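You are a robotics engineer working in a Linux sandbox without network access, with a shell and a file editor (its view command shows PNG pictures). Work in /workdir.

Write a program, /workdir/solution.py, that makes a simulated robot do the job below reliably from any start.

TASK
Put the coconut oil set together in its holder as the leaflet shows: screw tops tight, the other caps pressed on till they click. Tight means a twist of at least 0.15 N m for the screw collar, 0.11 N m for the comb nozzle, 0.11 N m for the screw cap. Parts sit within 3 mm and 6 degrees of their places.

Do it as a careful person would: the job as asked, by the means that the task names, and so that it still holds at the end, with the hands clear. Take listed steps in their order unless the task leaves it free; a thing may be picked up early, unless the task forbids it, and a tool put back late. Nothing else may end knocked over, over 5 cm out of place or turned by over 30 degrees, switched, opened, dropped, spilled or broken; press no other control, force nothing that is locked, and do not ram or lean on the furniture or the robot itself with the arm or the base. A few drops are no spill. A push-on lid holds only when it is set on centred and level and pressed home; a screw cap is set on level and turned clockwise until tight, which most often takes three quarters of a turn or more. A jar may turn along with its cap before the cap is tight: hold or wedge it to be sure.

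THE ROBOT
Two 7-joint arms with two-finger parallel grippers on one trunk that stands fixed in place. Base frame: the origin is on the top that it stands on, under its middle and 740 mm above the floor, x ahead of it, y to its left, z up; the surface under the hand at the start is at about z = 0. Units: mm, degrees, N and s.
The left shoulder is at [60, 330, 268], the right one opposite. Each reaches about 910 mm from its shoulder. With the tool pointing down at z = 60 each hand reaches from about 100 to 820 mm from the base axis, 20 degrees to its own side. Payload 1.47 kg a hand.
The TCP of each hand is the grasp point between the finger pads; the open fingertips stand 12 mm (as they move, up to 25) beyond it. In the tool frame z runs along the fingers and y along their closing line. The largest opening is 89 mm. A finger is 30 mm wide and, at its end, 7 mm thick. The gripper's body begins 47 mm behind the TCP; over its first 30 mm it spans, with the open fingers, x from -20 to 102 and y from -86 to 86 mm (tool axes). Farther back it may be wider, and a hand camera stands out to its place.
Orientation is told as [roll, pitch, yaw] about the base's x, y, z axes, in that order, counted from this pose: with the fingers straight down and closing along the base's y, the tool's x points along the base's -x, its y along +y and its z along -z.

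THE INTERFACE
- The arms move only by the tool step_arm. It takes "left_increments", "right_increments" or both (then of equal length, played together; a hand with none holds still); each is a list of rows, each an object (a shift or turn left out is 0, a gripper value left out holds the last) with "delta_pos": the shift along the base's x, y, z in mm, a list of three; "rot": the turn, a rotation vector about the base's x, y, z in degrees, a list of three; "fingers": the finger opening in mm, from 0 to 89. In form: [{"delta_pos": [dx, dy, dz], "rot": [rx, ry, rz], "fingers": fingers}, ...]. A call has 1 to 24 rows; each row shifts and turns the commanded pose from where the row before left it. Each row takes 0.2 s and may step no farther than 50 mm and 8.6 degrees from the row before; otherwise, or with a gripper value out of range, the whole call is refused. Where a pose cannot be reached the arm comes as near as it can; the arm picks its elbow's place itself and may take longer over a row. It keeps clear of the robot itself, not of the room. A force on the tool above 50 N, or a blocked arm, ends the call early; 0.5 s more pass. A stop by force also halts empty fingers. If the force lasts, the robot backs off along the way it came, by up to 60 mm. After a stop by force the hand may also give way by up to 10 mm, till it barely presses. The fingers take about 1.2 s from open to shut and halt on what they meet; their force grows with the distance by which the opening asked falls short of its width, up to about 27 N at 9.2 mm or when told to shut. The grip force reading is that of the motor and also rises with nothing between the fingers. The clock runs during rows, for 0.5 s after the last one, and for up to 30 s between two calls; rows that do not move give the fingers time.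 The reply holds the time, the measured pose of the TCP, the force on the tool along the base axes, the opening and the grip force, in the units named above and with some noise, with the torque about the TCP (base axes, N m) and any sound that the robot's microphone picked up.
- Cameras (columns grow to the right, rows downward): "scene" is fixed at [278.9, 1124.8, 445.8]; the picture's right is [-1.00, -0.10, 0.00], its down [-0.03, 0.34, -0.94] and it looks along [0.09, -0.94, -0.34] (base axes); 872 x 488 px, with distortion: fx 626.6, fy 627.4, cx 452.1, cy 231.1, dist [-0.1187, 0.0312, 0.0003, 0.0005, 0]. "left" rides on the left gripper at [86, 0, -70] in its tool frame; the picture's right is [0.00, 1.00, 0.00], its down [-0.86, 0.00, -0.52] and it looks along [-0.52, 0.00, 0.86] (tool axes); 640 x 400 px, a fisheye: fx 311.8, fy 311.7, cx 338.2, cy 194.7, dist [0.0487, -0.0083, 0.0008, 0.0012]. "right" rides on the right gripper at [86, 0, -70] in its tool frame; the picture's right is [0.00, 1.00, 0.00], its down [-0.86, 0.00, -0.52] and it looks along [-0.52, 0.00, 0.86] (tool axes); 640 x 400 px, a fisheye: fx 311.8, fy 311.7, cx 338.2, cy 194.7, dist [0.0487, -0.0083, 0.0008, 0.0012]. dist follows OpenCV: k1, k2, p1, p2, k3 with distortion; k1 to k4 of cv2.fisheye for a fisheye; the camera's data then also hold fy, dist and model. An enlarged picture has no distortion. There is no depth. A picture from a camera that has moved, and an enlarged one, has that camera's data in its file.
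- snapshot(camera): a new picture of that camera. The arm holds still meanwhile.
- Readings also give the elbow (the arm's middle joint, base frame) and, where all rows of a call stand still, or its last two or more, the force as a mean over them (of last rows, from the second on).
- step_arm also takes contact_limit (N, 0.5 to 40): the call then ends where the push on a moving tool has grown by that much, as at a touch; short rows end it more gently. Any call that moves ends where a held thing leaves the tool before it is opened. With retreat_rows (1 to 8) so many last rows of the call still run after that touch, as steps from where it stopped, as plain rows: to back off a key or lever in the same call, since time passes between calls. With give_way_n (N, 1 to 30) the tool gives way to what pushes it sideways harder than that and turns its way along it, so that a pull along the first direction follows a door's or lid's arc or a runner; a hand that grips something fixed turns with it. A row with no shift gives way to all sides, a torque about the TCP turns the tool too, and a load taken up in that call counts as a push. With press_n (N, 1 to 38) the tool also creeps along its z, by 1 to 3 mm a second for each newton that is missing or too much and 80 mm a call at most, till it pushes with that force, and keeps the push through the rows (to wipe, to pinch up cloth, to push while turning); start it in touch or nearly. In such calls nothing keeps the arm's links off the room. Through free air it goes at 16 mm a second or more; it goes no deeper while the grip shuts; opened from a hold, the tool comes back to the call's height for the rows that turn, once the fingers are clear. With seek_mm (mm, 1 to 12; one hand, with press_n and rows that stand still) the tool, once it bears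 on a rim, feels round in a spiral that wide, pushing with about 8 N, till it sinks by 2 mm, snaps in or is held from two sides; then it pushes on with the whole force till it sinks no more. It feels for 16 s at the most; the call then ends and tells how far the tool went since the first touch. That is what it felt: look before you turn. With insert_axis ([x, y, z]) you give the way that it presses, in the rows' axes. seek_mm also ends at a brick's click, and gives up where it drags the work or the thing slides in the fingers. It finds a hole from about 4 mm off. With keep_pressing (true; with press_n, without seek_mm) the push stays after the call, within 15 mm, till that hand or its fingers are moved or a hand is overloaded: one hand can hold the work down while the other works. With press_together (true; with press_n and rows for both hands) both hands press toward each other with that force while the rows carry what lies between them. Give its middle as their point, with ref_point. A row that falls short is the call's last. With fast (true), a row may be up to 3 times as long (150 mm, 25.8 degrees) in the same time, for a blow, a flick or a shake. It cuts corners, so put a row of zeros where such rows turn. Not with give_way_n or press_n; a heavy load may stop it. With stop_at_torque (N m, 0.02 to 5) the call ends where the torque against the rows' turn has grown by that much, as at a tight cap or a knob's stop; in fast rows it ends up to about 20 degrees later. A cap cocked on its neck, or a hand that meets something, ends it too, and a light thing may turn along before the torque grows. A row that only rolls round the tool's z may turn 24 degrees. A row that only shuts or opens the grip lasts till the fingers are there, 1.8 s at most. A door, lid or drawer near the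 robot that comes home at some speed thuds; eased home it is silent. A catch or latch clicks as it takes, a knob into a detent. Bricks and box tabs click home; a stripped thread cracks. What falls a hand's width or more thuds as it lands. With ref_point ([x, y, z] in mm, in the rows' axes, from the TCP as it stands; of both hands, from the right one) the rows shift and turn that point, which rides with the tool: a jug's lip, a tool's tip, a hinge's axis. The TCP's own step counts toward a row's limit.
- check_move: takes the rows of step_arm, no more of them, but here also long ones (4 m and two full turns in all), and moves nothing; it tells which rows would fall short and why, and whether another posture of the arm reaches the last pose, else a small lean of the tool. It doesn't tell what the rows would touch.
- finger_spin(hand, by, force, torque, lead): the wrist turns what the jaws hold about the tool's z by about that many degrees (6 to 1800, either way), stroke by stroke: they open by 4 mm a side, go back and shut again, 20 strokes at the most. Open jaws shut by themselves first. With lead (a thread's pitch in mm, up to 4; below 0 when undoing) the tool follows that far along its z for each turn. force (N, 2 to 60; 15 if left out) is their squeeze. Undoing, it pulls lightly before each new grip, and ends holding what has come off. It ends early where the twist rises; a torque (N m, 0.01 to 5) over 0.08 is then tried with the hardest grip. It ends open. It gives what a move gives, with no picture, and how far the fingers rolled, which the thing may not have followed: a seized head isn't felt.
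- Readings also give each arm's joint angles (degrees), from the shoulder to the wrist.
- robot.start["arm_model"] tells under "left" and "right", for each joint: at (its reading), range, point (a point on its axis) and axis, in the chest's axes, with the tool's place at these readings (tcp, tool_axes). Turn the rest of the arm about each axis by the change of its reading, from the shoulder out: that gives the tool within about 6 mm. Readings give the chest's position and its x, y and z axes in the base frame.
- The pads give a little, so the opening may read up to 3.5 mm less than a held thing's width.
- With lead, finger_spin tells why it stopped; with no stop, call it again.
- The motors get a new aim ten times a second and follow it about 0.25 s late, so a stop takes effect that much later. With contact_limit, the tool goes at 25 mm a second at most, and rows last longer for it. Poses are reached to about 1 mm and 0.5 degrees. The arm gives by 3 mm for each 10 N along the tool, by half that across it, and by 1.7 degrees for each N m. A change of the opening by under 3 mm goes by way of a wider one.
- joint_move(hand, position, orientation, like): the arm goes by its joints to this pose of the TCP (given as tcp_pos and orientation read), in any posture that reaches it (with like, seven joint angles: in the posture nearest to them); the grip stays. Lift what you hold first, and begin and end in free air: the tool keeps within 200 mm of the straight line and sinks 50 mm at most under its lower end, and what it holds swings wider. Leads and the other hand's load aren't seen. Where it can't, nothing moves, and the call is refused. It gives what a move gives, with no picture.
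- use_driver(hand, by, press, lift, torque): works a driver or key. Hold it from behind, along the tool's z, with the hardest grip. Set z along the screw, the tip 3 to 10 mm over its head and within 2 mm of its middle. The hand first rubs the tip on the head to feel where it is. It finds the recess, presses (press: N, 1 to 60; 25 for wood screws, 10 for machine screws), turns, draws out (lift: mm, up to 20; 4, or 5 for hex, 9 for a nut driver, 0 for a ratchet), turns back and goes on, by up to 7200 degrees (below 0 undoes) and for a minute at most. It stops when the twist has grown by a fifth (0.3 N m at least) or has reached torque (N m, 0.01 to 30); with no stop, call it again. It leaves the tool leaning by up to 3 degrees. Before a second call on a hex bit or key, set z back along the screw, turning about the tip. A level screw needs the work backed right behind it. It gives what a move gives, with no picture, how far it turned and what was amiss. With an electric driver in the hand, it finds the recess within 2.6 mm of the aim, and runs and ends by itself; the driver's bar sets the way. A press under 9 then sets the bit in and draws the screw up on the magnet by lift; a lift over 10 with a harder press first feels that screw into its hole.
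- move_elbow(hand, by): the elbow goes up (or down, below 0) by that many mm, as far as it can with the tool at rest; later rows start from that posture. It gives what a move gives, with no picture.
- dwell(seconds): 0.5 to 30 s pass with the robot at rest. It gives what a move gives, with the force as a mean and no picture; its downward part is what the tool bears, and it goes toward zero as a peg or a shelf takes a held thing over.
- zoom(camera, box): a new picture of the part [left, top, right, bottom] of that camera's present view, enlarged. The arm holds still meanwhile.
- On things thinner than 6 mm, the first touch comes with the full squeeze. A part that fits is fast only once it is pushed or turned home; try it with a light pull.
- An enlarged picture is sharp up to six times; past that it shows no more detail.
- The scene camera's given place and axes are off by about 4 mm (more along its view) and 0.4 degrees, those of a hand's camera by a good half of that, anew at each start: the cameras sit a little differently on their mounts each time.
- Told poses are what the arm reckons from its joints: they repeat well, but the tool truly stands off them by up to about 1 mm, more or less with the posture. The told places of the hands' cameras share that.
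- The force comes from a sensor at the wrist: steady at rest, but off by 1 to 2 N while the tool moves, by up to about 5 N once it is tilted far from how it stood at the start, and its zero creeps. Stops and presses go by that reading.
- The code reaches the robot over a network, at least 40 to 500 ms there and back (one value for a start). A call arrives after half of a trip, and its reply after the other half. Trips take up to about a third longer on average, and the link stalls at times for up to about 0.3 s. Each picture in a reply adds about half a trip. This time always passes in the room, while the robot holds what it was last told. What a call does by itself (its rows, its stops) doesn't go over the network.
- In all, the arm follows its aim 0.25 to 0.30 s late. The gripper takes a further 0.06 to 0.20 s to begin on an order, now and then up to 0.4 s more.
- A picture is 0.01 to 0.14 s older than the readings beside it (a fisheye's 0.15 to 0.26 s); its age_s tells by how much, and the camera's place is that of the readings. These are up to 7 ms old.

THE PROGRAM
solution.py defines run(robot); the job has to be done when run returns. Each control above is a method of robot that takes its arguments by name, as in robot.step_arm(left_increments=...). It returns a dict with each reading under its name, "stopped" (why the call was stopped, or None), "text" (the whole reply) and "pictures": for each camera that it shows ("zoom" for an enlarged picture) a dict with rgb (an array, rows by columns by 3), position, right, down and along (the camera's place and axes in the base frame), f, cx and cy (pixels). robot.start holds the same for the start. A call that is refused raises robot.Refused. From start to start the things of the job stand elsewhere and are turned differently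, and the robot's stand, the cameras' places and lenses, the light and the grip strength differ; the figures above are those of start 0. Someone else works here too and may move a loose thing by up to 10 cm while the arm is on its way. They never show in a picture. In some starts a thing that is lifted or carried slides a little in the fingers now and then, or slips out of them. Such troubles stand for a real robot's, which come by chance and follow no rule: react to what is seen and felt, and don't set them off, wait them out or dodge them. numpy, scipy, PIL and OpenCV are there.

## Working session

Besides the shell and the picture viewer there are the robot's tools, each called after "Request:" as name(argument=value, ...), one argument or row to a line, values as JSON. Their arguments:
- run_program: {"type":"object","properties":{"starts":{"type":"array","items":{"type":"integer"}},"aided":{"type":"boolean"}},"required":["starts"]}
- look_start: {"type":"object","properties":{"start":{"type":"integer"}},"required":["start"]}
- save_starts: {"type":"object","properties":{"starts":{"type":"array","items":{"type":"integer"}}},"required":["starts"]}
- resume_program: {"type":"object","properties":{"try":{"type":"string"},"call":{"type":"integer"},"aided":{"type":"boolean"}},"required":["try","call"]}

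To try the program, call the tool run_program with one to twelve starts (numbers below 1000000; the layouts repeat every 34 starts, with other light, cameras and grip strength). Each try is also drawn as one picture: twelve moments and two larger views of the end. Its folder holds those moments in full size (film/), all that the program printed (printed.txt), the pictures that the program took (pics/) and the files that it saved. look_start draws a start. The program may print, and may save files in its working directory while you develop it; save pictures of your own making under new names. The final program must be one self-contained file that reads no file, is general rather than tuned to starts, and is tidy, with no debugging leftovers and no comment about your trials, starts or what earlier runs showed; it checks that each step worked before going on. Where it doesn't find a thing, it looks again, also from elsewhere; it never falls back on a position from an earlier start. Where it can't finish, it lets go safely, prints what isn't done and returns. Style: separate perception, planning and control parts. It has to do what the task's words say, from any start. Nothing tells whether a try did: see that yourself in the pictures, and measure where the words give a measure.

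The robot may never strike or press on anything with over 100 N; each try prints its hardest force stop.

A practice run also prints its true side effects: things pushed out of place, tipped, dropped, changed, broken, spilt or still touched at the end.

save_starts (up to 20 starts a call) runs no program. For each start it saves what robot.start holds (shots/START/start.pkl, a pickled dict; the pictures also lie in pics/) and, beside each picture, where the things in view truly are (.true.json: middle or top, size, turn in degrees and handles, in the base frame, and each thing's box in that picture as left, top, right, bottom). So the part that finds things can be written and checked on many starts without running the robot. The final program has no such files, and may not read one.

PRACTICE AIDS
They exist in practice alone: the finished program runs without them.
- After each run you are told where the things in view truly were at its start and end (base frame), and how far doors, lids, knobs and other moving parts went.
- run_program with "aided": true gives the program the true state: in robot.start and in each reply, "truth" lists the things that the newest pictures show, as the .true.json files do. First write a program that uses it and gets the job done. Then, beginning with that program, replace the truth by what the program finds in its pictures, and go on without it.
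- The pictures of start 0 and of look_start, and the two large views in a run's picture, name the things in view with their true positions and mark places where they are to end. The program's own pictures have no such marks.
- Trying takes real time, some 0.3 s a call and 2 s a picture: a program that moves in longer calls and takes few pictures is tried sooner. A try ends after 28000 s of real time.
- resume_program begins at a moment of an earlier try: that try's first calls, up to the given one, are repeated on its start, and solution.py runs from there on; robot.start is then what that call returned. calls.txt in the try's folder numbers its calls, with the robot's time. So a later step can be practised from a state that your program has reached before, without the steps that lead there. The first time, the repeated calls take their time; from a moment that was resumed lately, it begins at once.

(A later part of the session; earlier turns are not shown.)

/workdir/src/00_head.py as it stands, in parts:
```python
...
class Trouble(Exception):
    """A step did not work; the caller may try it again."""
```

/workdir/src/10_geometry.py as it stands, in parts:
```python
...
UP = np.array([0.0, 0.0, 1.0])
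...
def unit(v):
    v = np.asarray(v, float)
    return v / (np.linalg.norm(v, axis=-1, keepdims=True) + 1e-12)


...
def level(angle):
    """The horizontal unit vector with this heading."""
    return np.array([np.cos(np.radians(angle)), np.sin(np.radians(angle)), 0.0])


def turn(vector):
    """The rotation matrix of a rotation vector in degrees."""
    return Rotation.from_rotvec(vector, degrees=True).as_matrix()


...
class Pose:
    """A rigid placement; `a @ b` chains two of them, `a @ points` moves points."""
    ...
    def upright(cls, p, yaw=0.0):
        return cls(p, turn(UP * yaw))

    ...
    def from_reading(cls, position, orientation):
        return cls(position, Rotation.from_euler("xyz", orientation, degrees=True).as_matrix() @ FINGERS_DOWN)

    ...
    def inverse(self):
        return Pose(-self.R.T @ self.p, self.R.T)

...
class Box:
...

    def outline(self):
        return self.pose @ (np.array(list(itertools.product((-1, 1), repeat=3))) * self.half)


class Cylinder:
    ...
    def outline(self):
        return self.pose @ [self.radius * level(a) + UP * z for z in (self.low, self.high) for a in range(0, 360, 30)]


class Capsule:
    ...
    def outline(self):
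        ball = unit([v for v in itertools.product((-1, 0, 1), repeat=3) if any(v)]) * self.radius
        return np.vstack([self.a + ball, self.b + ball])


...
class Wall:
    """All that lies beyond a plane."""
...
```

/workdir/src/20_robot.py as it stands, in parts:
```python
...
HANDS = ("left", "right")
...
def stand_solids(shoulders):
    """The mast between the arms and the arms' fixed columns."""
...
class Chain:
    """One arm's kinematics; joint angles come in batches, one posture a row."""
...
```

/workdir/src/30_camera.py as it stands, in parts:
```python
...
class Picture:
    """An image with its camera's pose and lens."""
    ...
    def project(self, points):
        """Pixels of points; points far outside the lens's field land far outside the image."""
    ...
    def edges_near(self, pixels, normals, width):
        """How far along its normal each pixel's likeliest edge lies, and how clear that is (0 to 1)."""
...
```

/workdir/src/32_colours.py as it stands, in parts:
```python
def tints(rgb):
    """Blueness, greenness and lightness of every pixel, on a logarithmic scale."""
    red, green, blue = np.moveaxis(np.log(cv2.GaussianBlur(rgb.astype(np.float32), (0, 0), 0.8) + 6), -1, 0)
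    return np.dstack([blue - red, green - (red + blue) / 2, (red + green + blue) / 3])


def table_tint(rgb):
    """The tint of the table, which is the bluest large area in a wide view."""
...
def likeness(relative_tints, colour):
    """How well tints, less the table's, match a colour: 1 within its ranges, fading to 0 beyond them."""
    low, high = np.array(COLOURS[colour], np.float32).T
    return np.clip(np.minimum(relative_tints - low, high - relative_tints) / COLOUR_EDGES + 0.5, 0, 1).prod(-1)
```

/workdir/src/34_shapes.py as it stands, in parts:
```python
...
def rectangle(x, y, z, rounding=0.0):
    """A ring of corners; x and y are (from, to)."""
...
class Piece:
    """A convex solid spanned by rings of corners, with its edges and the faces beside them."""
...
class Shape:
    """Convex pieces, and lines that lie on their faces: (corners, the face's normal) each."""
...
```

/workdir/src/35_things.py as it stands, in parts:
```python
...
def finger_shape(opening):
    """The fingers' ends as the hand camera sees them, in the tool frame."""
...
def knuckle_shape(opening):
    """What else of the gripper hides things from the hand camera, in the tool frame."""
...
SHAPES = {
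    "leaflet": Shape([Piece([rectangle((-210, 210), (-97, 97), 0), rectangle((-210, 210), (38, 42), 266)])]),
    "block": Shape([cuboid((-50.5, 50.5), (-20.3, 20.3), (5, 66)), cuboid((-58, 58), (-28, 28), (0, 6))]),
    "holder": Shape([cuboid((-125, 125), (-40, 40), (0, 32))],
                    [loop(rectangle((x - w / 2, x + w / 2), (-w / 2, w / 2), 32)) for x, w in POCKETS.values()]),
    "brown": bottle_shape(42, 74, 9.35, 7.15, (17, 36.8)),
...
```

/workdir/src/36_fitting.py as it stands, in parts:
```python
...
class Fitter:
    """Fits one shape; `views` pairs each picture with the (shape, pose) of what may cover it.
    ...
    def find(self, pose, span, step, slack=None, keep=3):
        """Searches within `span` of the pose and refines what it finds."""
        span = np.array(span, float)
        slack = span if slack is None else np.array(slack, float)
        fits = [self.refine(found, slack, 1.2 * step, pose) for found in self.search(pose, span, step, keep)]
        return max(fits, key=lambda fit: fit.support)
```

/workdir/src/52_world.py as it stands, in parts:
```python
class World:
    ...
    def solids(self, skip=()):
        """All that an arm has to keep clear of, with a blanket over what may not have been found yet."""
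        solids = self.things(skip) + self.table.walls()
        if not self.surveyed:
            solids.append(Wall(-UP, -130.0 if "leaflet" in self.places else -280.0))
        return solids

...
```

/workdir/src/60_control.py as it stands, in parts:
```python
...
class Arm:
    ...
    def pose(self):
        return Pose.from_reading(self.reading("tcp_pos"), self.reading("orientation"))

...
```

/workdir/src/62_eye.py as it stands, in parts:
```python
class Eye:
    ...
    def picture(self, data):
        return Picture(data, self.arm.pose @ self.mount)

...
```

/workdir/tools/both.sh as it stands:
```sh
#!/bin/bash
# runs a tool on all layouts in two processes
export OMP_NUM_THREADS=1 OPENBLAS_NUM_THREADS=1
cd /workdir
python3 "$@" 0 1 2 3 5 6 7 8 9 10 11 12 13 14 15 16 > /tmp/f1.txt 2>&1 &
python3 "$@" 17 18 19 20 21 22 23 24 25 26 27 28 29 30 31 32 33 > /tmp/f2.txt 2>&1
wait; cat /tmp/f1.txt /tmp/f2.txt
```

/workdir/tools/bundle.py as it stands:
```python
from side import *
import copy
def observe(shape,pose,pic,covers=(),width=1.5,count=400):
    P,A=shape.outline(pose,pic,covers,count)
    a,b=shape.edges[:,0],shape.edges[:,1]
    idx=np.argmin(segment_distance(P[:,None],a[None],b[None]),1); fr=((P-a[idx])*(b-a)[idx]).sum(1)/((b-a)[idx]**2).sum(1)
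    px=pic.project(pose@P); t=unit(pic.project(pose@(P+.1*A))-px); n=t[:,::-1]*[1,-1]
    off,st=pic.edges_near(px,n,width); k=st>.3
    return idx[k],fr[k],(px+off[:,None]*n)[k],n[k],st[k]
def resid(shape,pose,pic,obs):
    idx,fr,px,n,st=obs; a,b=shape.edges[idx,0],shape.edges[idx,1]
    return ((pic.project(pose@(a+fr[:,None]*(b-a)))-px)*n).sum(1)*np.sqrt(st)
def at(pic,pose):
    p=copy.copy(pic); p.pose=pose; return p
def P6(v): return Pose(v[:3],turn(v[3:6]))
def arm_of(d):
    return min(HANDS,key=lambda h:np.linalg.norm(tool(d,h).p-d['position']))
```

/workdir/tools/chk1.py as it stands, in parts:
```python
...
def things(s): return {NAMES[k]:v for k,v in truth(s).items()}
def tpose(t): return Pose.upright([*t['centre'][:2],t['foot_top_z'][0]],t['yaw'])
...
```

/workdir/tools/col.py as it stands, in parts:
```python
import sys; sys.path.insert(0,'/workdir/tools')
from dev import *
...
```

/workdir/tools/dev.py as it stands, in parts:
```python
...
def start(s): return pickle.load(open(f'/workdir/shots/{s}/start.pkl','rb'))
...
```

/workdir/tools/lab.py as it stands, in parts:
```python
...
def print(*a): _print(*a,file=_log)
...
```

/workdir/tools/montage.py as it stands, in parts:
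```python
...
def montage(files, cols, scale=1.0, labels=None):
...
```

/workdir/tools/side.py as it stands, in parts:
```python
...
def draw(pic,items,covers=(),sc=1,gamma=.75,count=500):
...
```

View /workdir/view/a.png

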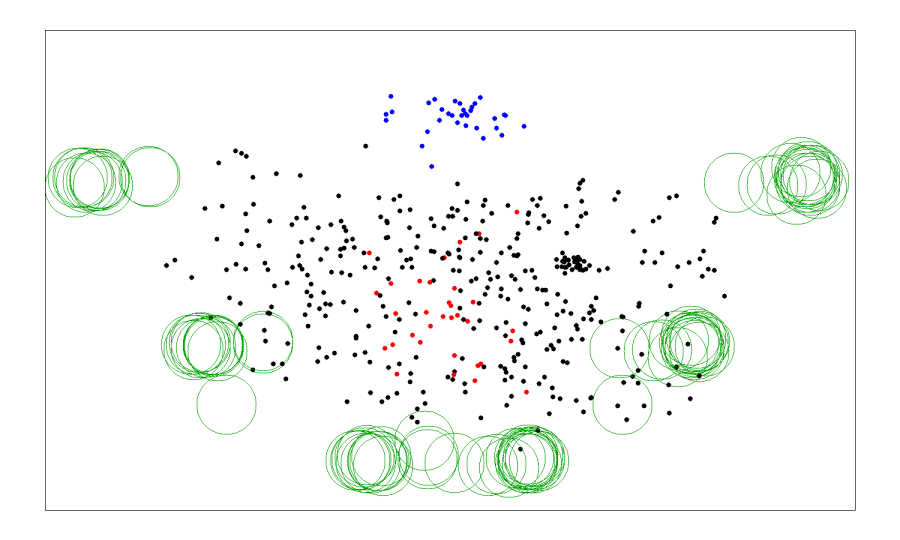

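```bash
cd /workdir && python3 - <<'E'
p='/workdir/src/10_geometry.py'; s=open(p).read()
s=s.replace('''        return self.pose @ (np.array(list(itertools.product((-1, 1), repeat=3))) * self.half)''','''        return self.pose @ (np.array(list(itertools.product((-1, 0, 1), repeat=3))) * self.half)''')
s=s.replace('''        return np.vstack([self.a + ball, self.b + ball])''','''        return (np.linspace(self.a, self.b, 5)[:, None] + ball).reshape(-1, 3)''')
s=s.replace('''    def outline(self):
        return self.corners
''','''    def outline(self):
        return np.linspace(self.corners[:, None], self.corners, 5).reshape(-1, 3)
''')
s=s.replace('''        return self.pose @ [self.radius * level(a) + UP * z for z in (self.low, self.high) for a in range(0, 360, 30)]''',
'''        return self.pose @ (np.linspace(UP * self.low, UP * self.high, 3)[:, None] + self.radius * COMPASS).reshape(-1, 3)''')
s=s.replace('''def turn(vector):''','''COMPASS = np.array([level(a) for a in range(0, 360, 30)])


def turn(vector):''')
open(p,'w').write(s)
E
cat > src/40_survey.py <<'E'


# ======================================================================================
# Perception: finding things on the table by their colours
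# ======================================================================================

CELL = 4.0
WIDEST_ANGLE = 56.0


def large_parts(mask, least):
    labels = ndimage.label(mask)[0]
    return (np.bincount(labels.ravel()) > least)[labels] & (labels > 0)


class Table:
    """The rectangle of the table top, with a grid of cells on it."""

    def __init__(self, views):
        plane = np.stack(np.meshgrid(np.arange(-800, 1400, 8.0), np.arange(-1300, 1300, 8.0), [0], indexing="ij"), -1)[:, :, 0]
        seen = plane[large_parts(sum(view.sample(view.bare_table(), plane) for view in views) > 0, 500)]
        if len(seen) < 2000:
            raise Trouble("the table is not in sight")
        angles = np.arange(-45, 45, 0.5)
        yaw = min(angles, key=lambda a: np.prod(np.ptp(np.percentile(seen[::3] @ turn(UP * a), [0.3, 99.7], 0), axis=0)[:2]))
        low, high = np.percentile(seen @ turn(UP * yaw), [0.05, 99.95], 0)
        self.pose, self.half = Pose.upright(turn(UP * yaw) @ (low + high) / 2, yaw), (high - low)[:2] / 2
        along = [np.arange(-half, half, CELL) for half in self.half]
        self.cells = self.pose @ np.stack(np.meshgrid(*along, [0], indexing="ij"), -1)[:, :, 0]

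    def walls(self):
        """Nothing is known to be free beyond the edges that lie ahead of the robot."""
        edges = [(sign * self.pose.R[:, k], self.half[k]) for k in (0, 1) for sign in (-1, 1)]
        return [Wall(normal, normal @ self.pose.p + half - 20) for normal, half in edges if normal[0] > 0.5]

    def margin(self, points):
        """How far inside the table's edges the points lie."""
        return (self.half - np.abs((self.pose.inverse() @ points)[..., :2])).min(-1)

    def shadow(self, eye, outlines, z, stride=1):
        """Which cells, raised to the height z, are hidden from the eye by solids with these outlines."""
        mask = np.zeros(self.cells[::stride, ::stride].shape[:2], np.uint8)
        for points in outlines:
            points = points[points[:, 2] < eye[2] - 10]
            if len(points) > 2 and points[:, 2].max() > z:
                cast = eye + (points - eye) * ((eye[2] - z) / (eye[2] - np.maximum(points[:, 2:], z)))
                index = ((self.pose.inverse() @ cast)[:, :2] + self.half) / (CELL * stride)
                cv2.fillConvexPoly(mask, cv2.convexHull(np.round(index[:, ::-1]).astype(np.int32)), 1)
        return mask > 0


def sharpness(picture, points):
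    """Pixels to the millimetre at these points; 0 where they are not in the picture."""
    sight = points - picture.pose.p
    distance = np.linalg.norm(sight, axis=-1)
    ahead = sight @ picture.pose.R[:, 2] > distance * np.cos(np.radians(WIDEST_ANGLE))
    return picture.focus[0] / distance * (ahead & picture.inside(picture.project(points), 3))


class View:
    """A wide picture with its colours taken relative to the table's, and the outlines of the robot at that time."""

    def __init__(self, picture, tint, robot=(), trust=1.0):
        self.picture, self.robot, self.trust = picture, robot, trust
        self.tints = (tints(picture.rgb) - tint).astype(np.float16)
        self.layers = {}

    def sample(self, image, points):
        return cv2.remap(image, self.picture.project(points).astype(np.float32), None, cv2.INTER_LINEAR)

    def bare_table(self):
        """The large areas of the table's colour."""
        smooth = cv2.blur(self.tints.astype(np.float32), (3, 3))
        mask = cv2.morphologyEx((likeness(smooth, "table") > 0.5).astype(np.uint8), cv2.MORPH_OPEN, np.ones((5, 5)))
        return large_parts(mask, 0.015 * mask.size).astype(np.uint8)

    def layer(self, table, z):
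        """The tints seen at the table's cells raised to the height z, and how much each of them counts."""
        if z not in self.layers:
            eye, points = self.picture.pose.p, table.cells + UP * z
            behind = eye + (points - eye) * eye[2] / (eye[2] - z)
            weight = self.trust * sharpness(self.picture, points) ** 2 * np.where(table.margin(behind) > 10, 1, 0.1)
            weight[ndimage.binary_dilation(table.shadow(eye, self.robot, z), iterations=3)] = 0
            self.layers[z] = np.dstack([self.sample(self.tints.astype(np.float32), points), weight]).astype(np.float16)
        layer = self.layers[z].astype(np.float32)
        return layer[..., :3], layer[..., 3]


def disc(radius):
    return lambda x, y: np.hypot(x, y) - radius


def slab(x_half, y_from, y_to):
    return lambda x, y: np.maximum(np.abs(x) - x_half, np.maximum(y_from - y, y - y_to))


class Template(NamedTuple):
    """A thing's colour, and its cross sections as (height, distance from the section's rim)."""

    colour: str
    sections: tuple
    yaws: range = range(1)


TEMPLATES = {
    "leaflet": Template("pale", ((8, slab(210, -93, -40)), (60, slab(210, -67, -30)), (130, slab(210, -31, 0))), range(0, 360, 5)),
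    "holder": Template("pale", ((8, slab(125, -40, 40)), (28, slab(125, -40, 40))), range(0, 180, 6)),
    "block": Template("wood", ((28, slab(50, -20, 20)), (60, slab(50, -20, 20))), range(0, 180, 12)),
    "brown": Template("brown", ((8, disc(21)), (28, disc(21)))),
    "white": Template("pale", ((8, disc(18)), (28, disc(18)), (60, disc(18)))),
    "blue": Template("blue", ((8, disc(14)),)),
    "nozzle": Template("green", ((8, disc(12)),)),
    "hood": Template("orange", ((8, disc(12)), (28, disc(12)))),
    "collar": Template("gold", ((8, disc(12)),)),
    "tip": Template("red", ((8, disc(6)),)),
    "button": Template("dark", ((8, disc(8)),)),
    "roller": Template("pale", ((8, disc(7)),)),
    "cap": Template("pale", ((28, disc(10)),)),
    "pump": Template("pale", ((8, disc(7)),)),
}


def kernel(section, yaw):
    """Weights that average over a section, less half the average over a ring round it."""
    x, y = np.meshgrid(*[np.arange(-62, 63) * CELL] * 2, indexing="ij")
    c, s = level(yaw)[:2]
    distance = section(c * x + s * y, c * y - s * x)
    inside, ring = distance <= -1, (distance > 5) & (distance < 15)
    cut = 62 - int(np.maximum(np.abs(x), np.abs(y))[ring].max() / CELL)
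    return (inside / inside.sum() - 0.5 * ring / ring.sum())[cut:125 - cut, cut:125 - cut].astype(np.float32)


class Survey:
    """What some wide views together tell of the things on the table."""

    def __init__(self, table, views=()):
        self.table, self.views = table, list(views)

    def weights(self, z, known):
        """For each view the tints at the height z, and their weights where no known thing is in the way."""
        for view in self.views:
            seen, weight = view.layer(self.table, z)
            hidden = ndimage.binary_dilation(self.table.shadow(view.picture.pose.p, known, z), iterations=1)
            yield seen, weight * ~hidden

    def evidence(self, z, colour, known):
        """Positive where the views agree on the colour at the height z, negative where they see the table."""
        votes, total = 0.0, 0.02
        for seen, weight in self.weights(z, known):
            match, bare = likeness(seen, colour), likeness(seen, "table")
            votes, total = votes + weight * (match - bare), total + weight * (match + bare + 0.3)
        return votes / total

    def candidates(self, name, known, most=4):
        """The likeliest poses of a thing with their scores, best first."""
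        template = TEMPLATES[name]
        layers = [(self.evidence(z, template.colour, known), section) for z, section in template.sections]
        best, best_yaw = np.full(layers[0][0].shape, -np.inf, np.float32), np.zeros(layers[0][0].shape)
        for yaw in template.yaws:
            score = sum(cv2.filter2D(layer, -1, kernel(section, yaw), borderType=cv2.BORDER_CONSTANT)
                        for layer, section in layers) / len(layers)
            best_yaw[score > best] = yaw
            best = np.maximum(best, score)
        best[self.table.margin(self.table.cells) < 20] = -1
        peaks = np.argwhere(best == ndimage.maximum_filter(best, 9))
        peaks = sorted(map(tuple, peaks), key=lambda peak: -best[peak])[:most]
        return [(float(best[peak]), Pose.upright(self.table.cells[peak], self.table.pose.yaw + best_yaw[peak])) for peak in peaks]
E
cat > tools/sv1.py <<'E'
from chk1 import *
def robot_outlines(st,chains,cam):
    S=stand_solids([c.shoulder for c in chains.values()]); O=[]
    for h in HANDS:
        w=st[h+'_opening']; so=chains[h].solids(np.array(st[h+'_joint angles']),w)
        if h==cam:
            T=Pose.from_reading(st[h+'_tcp_pos'],st[h+'_orientation']); so=so[:11]
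            O+=[T@p.rings.reshape(-1,3) for sh in(finger_shape(w),knuckle_shape(w)) for p in sh.pieces]
        S+=so
    return O+[s.outline() for s in S]
def begin(s):
    st=start(s); chest=Pose(st["chest position"],np.transpose(st["chest axes"])); chains={h:Chain(st['arm_model'][h],chest) for h in HANDS}
    views=[View(Picture(d),table_tint(d['rgb']),robot_outlines(st,chains,c),.3 if c=='scene' else 1) for c,d in st['pictures'].items()]
    return Survey(Table(views),views)
if __name__=='__main__':
  for s in map(int,sys.argv[1:]):
    t0=time.time(); S=begin(s); T=things(s); L=tpose(T['leaflet'])
    C=S.candidates('leaflet',[]); sc,P=C[0]; e=L.inverse()@P
    out=f'{s} leaf {sc:.2f} ({C[1][0]:.2f}) err {e.p[:2].round()} {e.yaw:.0f}'
    print(out,f'{time.time()-t0:.1f}s',flush=True)
E
tools/both.sh tools/sv1.py
```

```text
0 leaf 0.59 (0.51) err [ -17. -146.] -180 2.0s
1 leaf 0.52 (0.50) err [   8. -136.] -175 1.8s
2 leaf 0.60 (0.53) err [   8. -137.] -180 1.9s
3 leaf 0.53 (0.45) err [ 2. -4.] 1 1.9s
5 leaf 0.51 (0.49) err [ 1. -4.] -4 1.9s
6 leaf 0.53 (0.46) err [-3. -2.] -1 1.8s
7 leaf 0.54 (0.51) err [   2. -138.] -176 1.9s
8 leaf 0.58 (0.53) err [   2. -139.] 179 1.9s
9 leaf 0.58 (0.53) err [   7. -139.] 178 1.7s
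10 leaf 0.51 (0.44) err [ 5. -4.] 1 1.1s
11 leaf 0.52 (0.42) err [-0. -0.] -0 1.8s
12 leaf 0.49 (0.46) err [ 7. -3.] -1 2.1s
13 leaf 0.51 (0.50) err [  14. -131.] 178 1.7s
14 leaf 0.56 (0.51) err [ -10. -145.] 176 2.0s
15 leaf 0.58 (0.57) err [   2. -140.] 179 1.7s
16 leaf 0.54 (0.51) err [   1. -129.] 180 1.9s
17 leaf 0.52 (0.50) err [-8. -3.] 2 1.9s
18 leaf 0.53 (0.48) err [-2. -1.] 1 1.9s
19 leaf 0.49 (0.48) err [-9. -5.] -0 1.9s
20 leaf 0.53 (0.44) err [-4. -5.] -2 2.0s
21 leaf 0.54 (0.52) err [-3. -3.] 1 2.1s
22 leaf 0.53 (0.49) err [ 4. -6.] 0 1.8s
23 leaf 0.50 (0.48) err [  21. -131.] -176 1.8s
24 leaf 0.52 (0.46) err [-6. -4.] 0 1.9s
25 leaf 0.65 (0.54) err [  -6. -137.] -180 1.5s
26 leaf 0.52 (0.48) err [ 2. -6.] -2 1.2s
27 leaf 0.54 (0.48) err [ 4. -5.] 0 1.8s
28 leaf 0.56 (0.54) err [  13. -137.] -179 1.9s
29 leaf 0.48 (0.43) err [11. -2.] -3 1.8s
30 leaf 0.48 (0.42) err [ 4. -2.] -3 1.7s
31 leaf 0.55 (0.46) err [1. 1.] 1 1.8s
32 leaf 0.54 (0.47) err [ -14. -132.] 177 1.7s
33 leaf 0.56 (0.53) err [ -14. -137.] 178 1.8s
```

```bash
cd /workdir && cat > tools/sv2.py <<'E'
from sv1 import *
if __name__=='__main__':
  ims=[]
  for s in map(int,sys.argv[1:]):
    t0=time.time(); S=begin(s); T=things(s); L=tpose(T['leaflet']); st=start(s)
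    V=[]
    for v,c in zip(S.views,st['pictures']):
        cov=[]
        if c!='scene': w=st[c+'_opening']; Tt=Pose.from_reading(st[c+'_tcp_pos'],st[c+'_orientation']); cov=[(finger_shape(w),Tt),(knuckle_shape(w),Tt)]
        V.append((v.picture,cov))
    out=f'{s}'
    for sc,P in S.candidates('leaflet',[]):
        if P.R[:,1]@P.p<0: continue
        f=Fitter(SHAPES['leaflet'],V).find(P,(16,16,0,0,0,5),4,keep=2); e=L.inverse()@f.pose
        out+=f' | {sc:.2f} sup {f.support:.2f} {f.count} err {e.p[:2].round()} {e.yaw:.1f}'
        if s in(3,27): ims+=[draw(p,[(SHAPES['leaflet'],L)],c) for p,c in V]
        break
    print(out,f'{time.time()-t0:.1f}s',flush=True)
    if s==3: cv2.imwrite('view/a.png',montage(ims,2,.75))
E
rm view/a.png; tools/both.sh tools/sv2.py
```

```text
0 | 0.51 sup 0.53 911 err [-1.  2.] -0.4 2.8s
1 | 0.50 sup 0.49 716 err [-5.  3.] 1.2 2.6s
2 | 0.53 sup 0.47 837 err [1. 0.] 0.1 2.0s
3 | 0.53 sup 0.48 865 err [2. 7.] -0.4 1.6s
5 | 0.51 sup 0.60 866 err [1. 2.] -0.4 2.1s
6 | 0.53 sup 0.45 896 err [1. 6.] -0.3 2.3s
7 | 0.51 sup 0.38 713 err [-1. -1.] 0.2 2.5s
8 | 0.53 sup 0.48 821 err [2. 4.] -0.1 2.4s
9 | 0.53 sup 0.52 750 err [3. 5.] -0.1 2.3s
10 | 0.51 sup 0.37 757 err [1. 5.] 2.3 2.0s
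11 | 0.52 sup 0.60 937 err [ 0. 13.] -0.1 2.2s
12 | 0.49 sup 0.45 748 err [-0. 12.] -0.5 2.3s
13 | 0.49 sup 0.49 922 err [-3.  4.] 0.1 2.3s
14 | 0.51 sup 0.45 650 err [2. 1.] -0.1 2.4s
15 | 0.52 sup 0.53 1004 err [3. 3.] -0.4 2.4s
16 | 0.51 sup 0.31 935 err [1. 9.] 0.5 2.2s
17 | 0.52 sup 0.54 904 err [-3.  8.] -0.3 2.7s
18 | 0.53 sup 0.36 765 err [-0. 10.] 0.0 2.6s
19 | 0.49 sup 0.47 738 err [-0.  0.] -0.2 2.0s
20 | 0.53 sup 0.43 776 err [1. 6.] -0.2 1.7s
21 | 0.54 sup 0.43 796 err [-10.  -1.] -0.3 2.3s
22 | 0.53 sup 0.54 737 err [-1.  0.] 0.2 2.2s
23 | 0.48 sup 0.58 836 err [2. 6.] -0.4 2.5s
24 | 0.52 sup 0.49 784 err [1. 1.] -0.2 2.3s
25 | 0.54 sup 0.35 778 err [0. 5.] -0.0 2.4s
26 | 0.52 sup 0.42 765 err [2. 6.] 0.8 2.1s
27 | 0.54 sup 0.42 837 err [1. 3.] 0.6 2.5s
28 | 0.54 sup 0.49 844 err [2. 7.] -0.1 2.3s
29 | 0.48 sup 0.55 776 err [6. 1.] -0.3 2.2s
30 | 0.48 sup 0.34 890 err [-1.  8.] 1.1 2.2s
31 | 0.55 sup 0.33 759 err [1. 6.] -0.1 2.3s
32 | 0.47 sup 0.56 705 err [-0.  3.] -0.7 2.3s
33 | 0.53 sup 0.47 720 err [1. 6.] -1.6 2.3s
```

View /workdir/view/a.png

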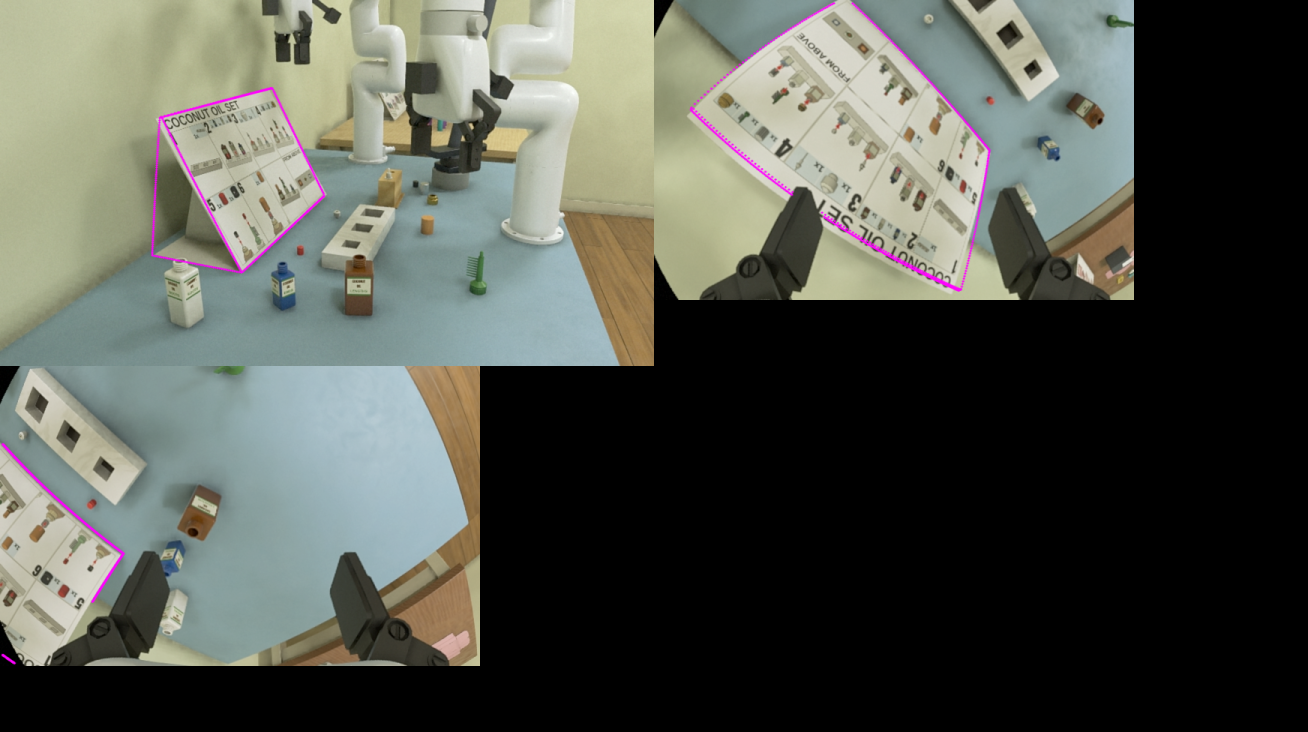

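```bash
cd /workdir && cat > /tmp/d.py <<'E'
import sys; sys.path.insert(0,'/workdir/tools')
from sv1 import *
ys=np.arange(30,62,2.); zs=np.arange(256,280,2.); A=np.zeros((len(ys),len(zs)))
yb=np.arange(-106,-84,1.); zb=np.arange(0,8,1.); B=np.zeros((len(yb),len(zb))); X=np.zeros(21)
def sc(p,pts,d):
    px=p.project(pts); k=p.inside(px,4)
    if k.sum()<3: return 0
    t=unit(p.project(pts+d*.1)-px); n=t[:,::-1]*[1,-1]; o,s=p.edges_near(px[k],n[k],1.2); return (s*np.exp(-o**2/2)).sum()
for s in LAYOUTS[::2]:
    st=start(s); L=tpose(things(s)['leaflet']); print(things(s)['leaflet']['size'],end='') if s<3 else 0
    for c,d in st['pictures'].items():
        p=Picture(d); xs=np.linspace(-200,200,40)
        for i,y in enumerate(ys):
            for j,z in enumerate(zs): A[i,j]+=sc(p,L@np.c_[xs,0*xs+y,0*xs+z],L.R[:,0])
        for i,y in enumerate(yb):
            for j,z in enumerate(zb): B[i,j]+=sc(p,L@np.c_[xs,0*xs+y,0*xs+z],L.R[:,0])
print(); print(zs); [print(y,a.round().astype(int)) for y,a in zip(ys,A)]; print(zb); [print(y,a.round().astype(int)) for y,a in zip(yb,B)]
E
python3 /tmp/d.py
```

```text
[420.0, 193.0, 265.0][420.0, 193.0, 265.0]
[256. 258. 260. 262. 264. 266. 268. 270. 272. 274. 276. 278.]
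30.0 [199 205 210 208 224 254 252 238 217 176 188 110]
32.0 [190 211 202 208 231 262 267 240 194 200 152 108]
34.0 [205 210 197 205 239 275 254 241 195 199 125 104]
36.0 [207 202 195 202 255 278 248 239 221 157 115 147]
38.0 [199 200 198 215 280 278 253 252 212 142 129 163]
40.0 [195 199 206 240 292 261 271 252 192 133 170 111]
42.0 [193 197 206 262 299 266 291 249 159 164 141  82]
44.0 [197 198 224 287 274 273 304 230 153 167 102  69]
46.0 [209 206 258 288 256 293 303 194 167 131  82  62]
48.0 [217 221 280 266 253 336 285 173 161 100  79  57]
50.0 [218 251 260 250 283 372 243 169 128  91  76  49]
52.0 [235 260 250 249 358 329 231 147 104  90  68  44]
54.0 [232 252 235 291 372 312 193 123 100  88  60  38]
56.0 [228 232 260 321 361 281 159 109 100  83  52  34]
58.0 [221 247 285 334 343 257 133 103  99  74  46  30]
60.0 [227 282 300 347 306 221 122 103  95  67  40  27]
[0. 1. 2. 3. 4. 5. 6. 7.]
-106.0 [381 407 419 417 396 376 372 405]
-105.0 [414 430 433 414 400 388 415 484]
-104.0 [436 443 431 417 404 424 478 574]
-103.0 [447 447 434 429 433 485 567 666]
-102.0 [462 461 459 465 505 577 678 760]
-101.0 [495 495 509 540 601 689 774 829]
-100.0 [540 553 579 631 705 789 849 867]
-99.0 [604 629 670 730 804 863 884 863]
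-98.0 [688 720 766 821 874 901 893 854]
-97.0 [765 798 845 886 917 921 894 849]
-96.0 [810 850 887 920 928 915 879 816]
-95.0 [829 864 889 903 894 864 809 746]
-94.0 [836 850 856 844 821 760 706 656]
-93.0 [815 801 785 762 719 678 632 603]
-92.0 [737 719 709 693 666 638 624 612]
-91.0 [687 684 682 671 658 641 628 615]
-90.0 [666 675 677 667 645 624 599 589]
-89.0 [661 659 658 646 620 589 567 552]
-88.0 [640 649 642 613 583 553 531 523]
-87.0 [625 636 610 582 540 506 496 472]
-86.0 [611 594 571 526 489 470 451 433]
-85.0 [582 557 515 483 462 436 416 397]
```

```bash
cd /workdir && python3 - <<'E'
p='/workdir/src/35_things.py'; s=open(p).read()
s=s.replace('''    "leaflet": Shape([Piece([rectangle((-210, 210), (-97, 97), 0), rectangle((-210, 210), (38, 42), 266)])]),''',
'''    "leaflet": Shape([Piece([rectangle((-210, 210), (-97, -94), 2), rectangle((-210, 210), (52, 55), 264)], creases=False),
                      Piece([rectangle((-205, 205), (-80, 97), 0), rectangle((-150, 150), (45, 55), 230)], creases=False)]),''')
open(p,'w').write(s)
p='/workdir/src/40_survey.py'; s=open(p).read()
s=s.replace("((8, slab(210, -93, -40)), (60, slab(210, -67, -30)), (130, slab(210, -31, 0)))","((8, slab(210, -96, -40)), (60, slab(210, -67, -30)), (130, slab(210, -27, 4)))")
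open(p,'w').write(s)
E
tools/both.sh tools/sv2.py | awk '{printf "%s | ", $0} NR%2==0 {print ""}'
```

```text
0 | 0.50 sup 0.63 516 err [-2.  1.] -0.3 2.5s | 1 | 0.51 sup 0.65 406 err [-9. -1.] 0.4 1.9s | 
2 | 0.54 sup 0.67 502 err [ 1. -1.] 0.0 1.7s | 3 | 0.53 sup 0.47 499 err [2. 0.] 0.1 2.2s | 
5 | 0.50 sup 0.68 446 err [0. 1.] -0.4 2.1s | 6 | 0.54 sup 0.52 490 err [3. 2.] 0.2 2.2s | 
7 | 0.52 sup 0.52 387 err [ 0. -1.] 0.3 2.1s | 8 | 0.53 sup 0.59 469 err [4. 3.] 0.2 2.1s | 
9 | 0.52 sup 0.58 416 err [-2.  2.] 0.2 1.8s | 10 | 0.51 sup 0.62 400 err [14.  4.] -0.5 2.1s | 
11 | 0.53 sup 0.48 520 err [0. 7.] -1.6 2.3s | 12 | 0.49 sup 0.53 412 err [ 2. -3.] -0.7 2.2s | 
13 | 0.49 sup 0.52 578 err [-1.  2.] 0.4 2.1s | 14 | 0.51 sup 0.53 398 err [ 3. -0.] 0.1 2.2s | 
15 | 0.52 sup 0.52 546 err [-1.  2.] -0.4 2.1s | 16 | 0.52 sup 0.50 486 err [-1.  6.] -0.5 2.1s | 
17 | 0.51 sup 0.64 511 err [-3.  3.] -0.1 2.5s | 18 | 0.53 sup 0.45 427 err [0. 2.] -0.6 1.9s | 
19 | 0.50 sup 0.45 452 err [0. 0.] -0.1 1.7s | 20 | 0.52 sup 0.52 496 err [ 1. -0.] -0.3 2.1s | 
21 | 0.55 sup 0.46 487 err [-3. -2.] -0.5 2.2s | 22 | 0.53 sup 0.61 430 err [ 3. -1.] 0.6 2.0s | 
23 | 0.49 sup 0.55 471 err [2. 4.] -0.2 2.2s | 24 | 0.53 sup 0.54 472 err [-0.  1.] -0.4 2.1s | 
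25 | 0.54 sup 0.42 441 err [ 0. -1.] 0.6 1.8s | 26 | 0.54 sup 0.62 479 err [3. 1.] 0.3 2.1s | 
27 | 0.54 sup 0.54 465 err [5. 1.] 0.8 2.2s | 28 | 0.53 sup 0.52 461 err [1. 0.] -0.1 2.2s | 
29 | 0.49 sup 0.49 402 err [ 7. -3.] 0.1 2.2s | 30 | 0.48 sup 0.66 485 err [4. 3.] 0.1 2.2s | 
31 | 0.56 sup 0.50 441 err [1. 1.] -0.2 2.1s | 32 | 0.48 sup 0.41 408 err [1. 2.] -1.0 2.2s | 
33 | 0.53 sup 0.56 438 err [-1.  2.] -0.9 2.1s | 
```

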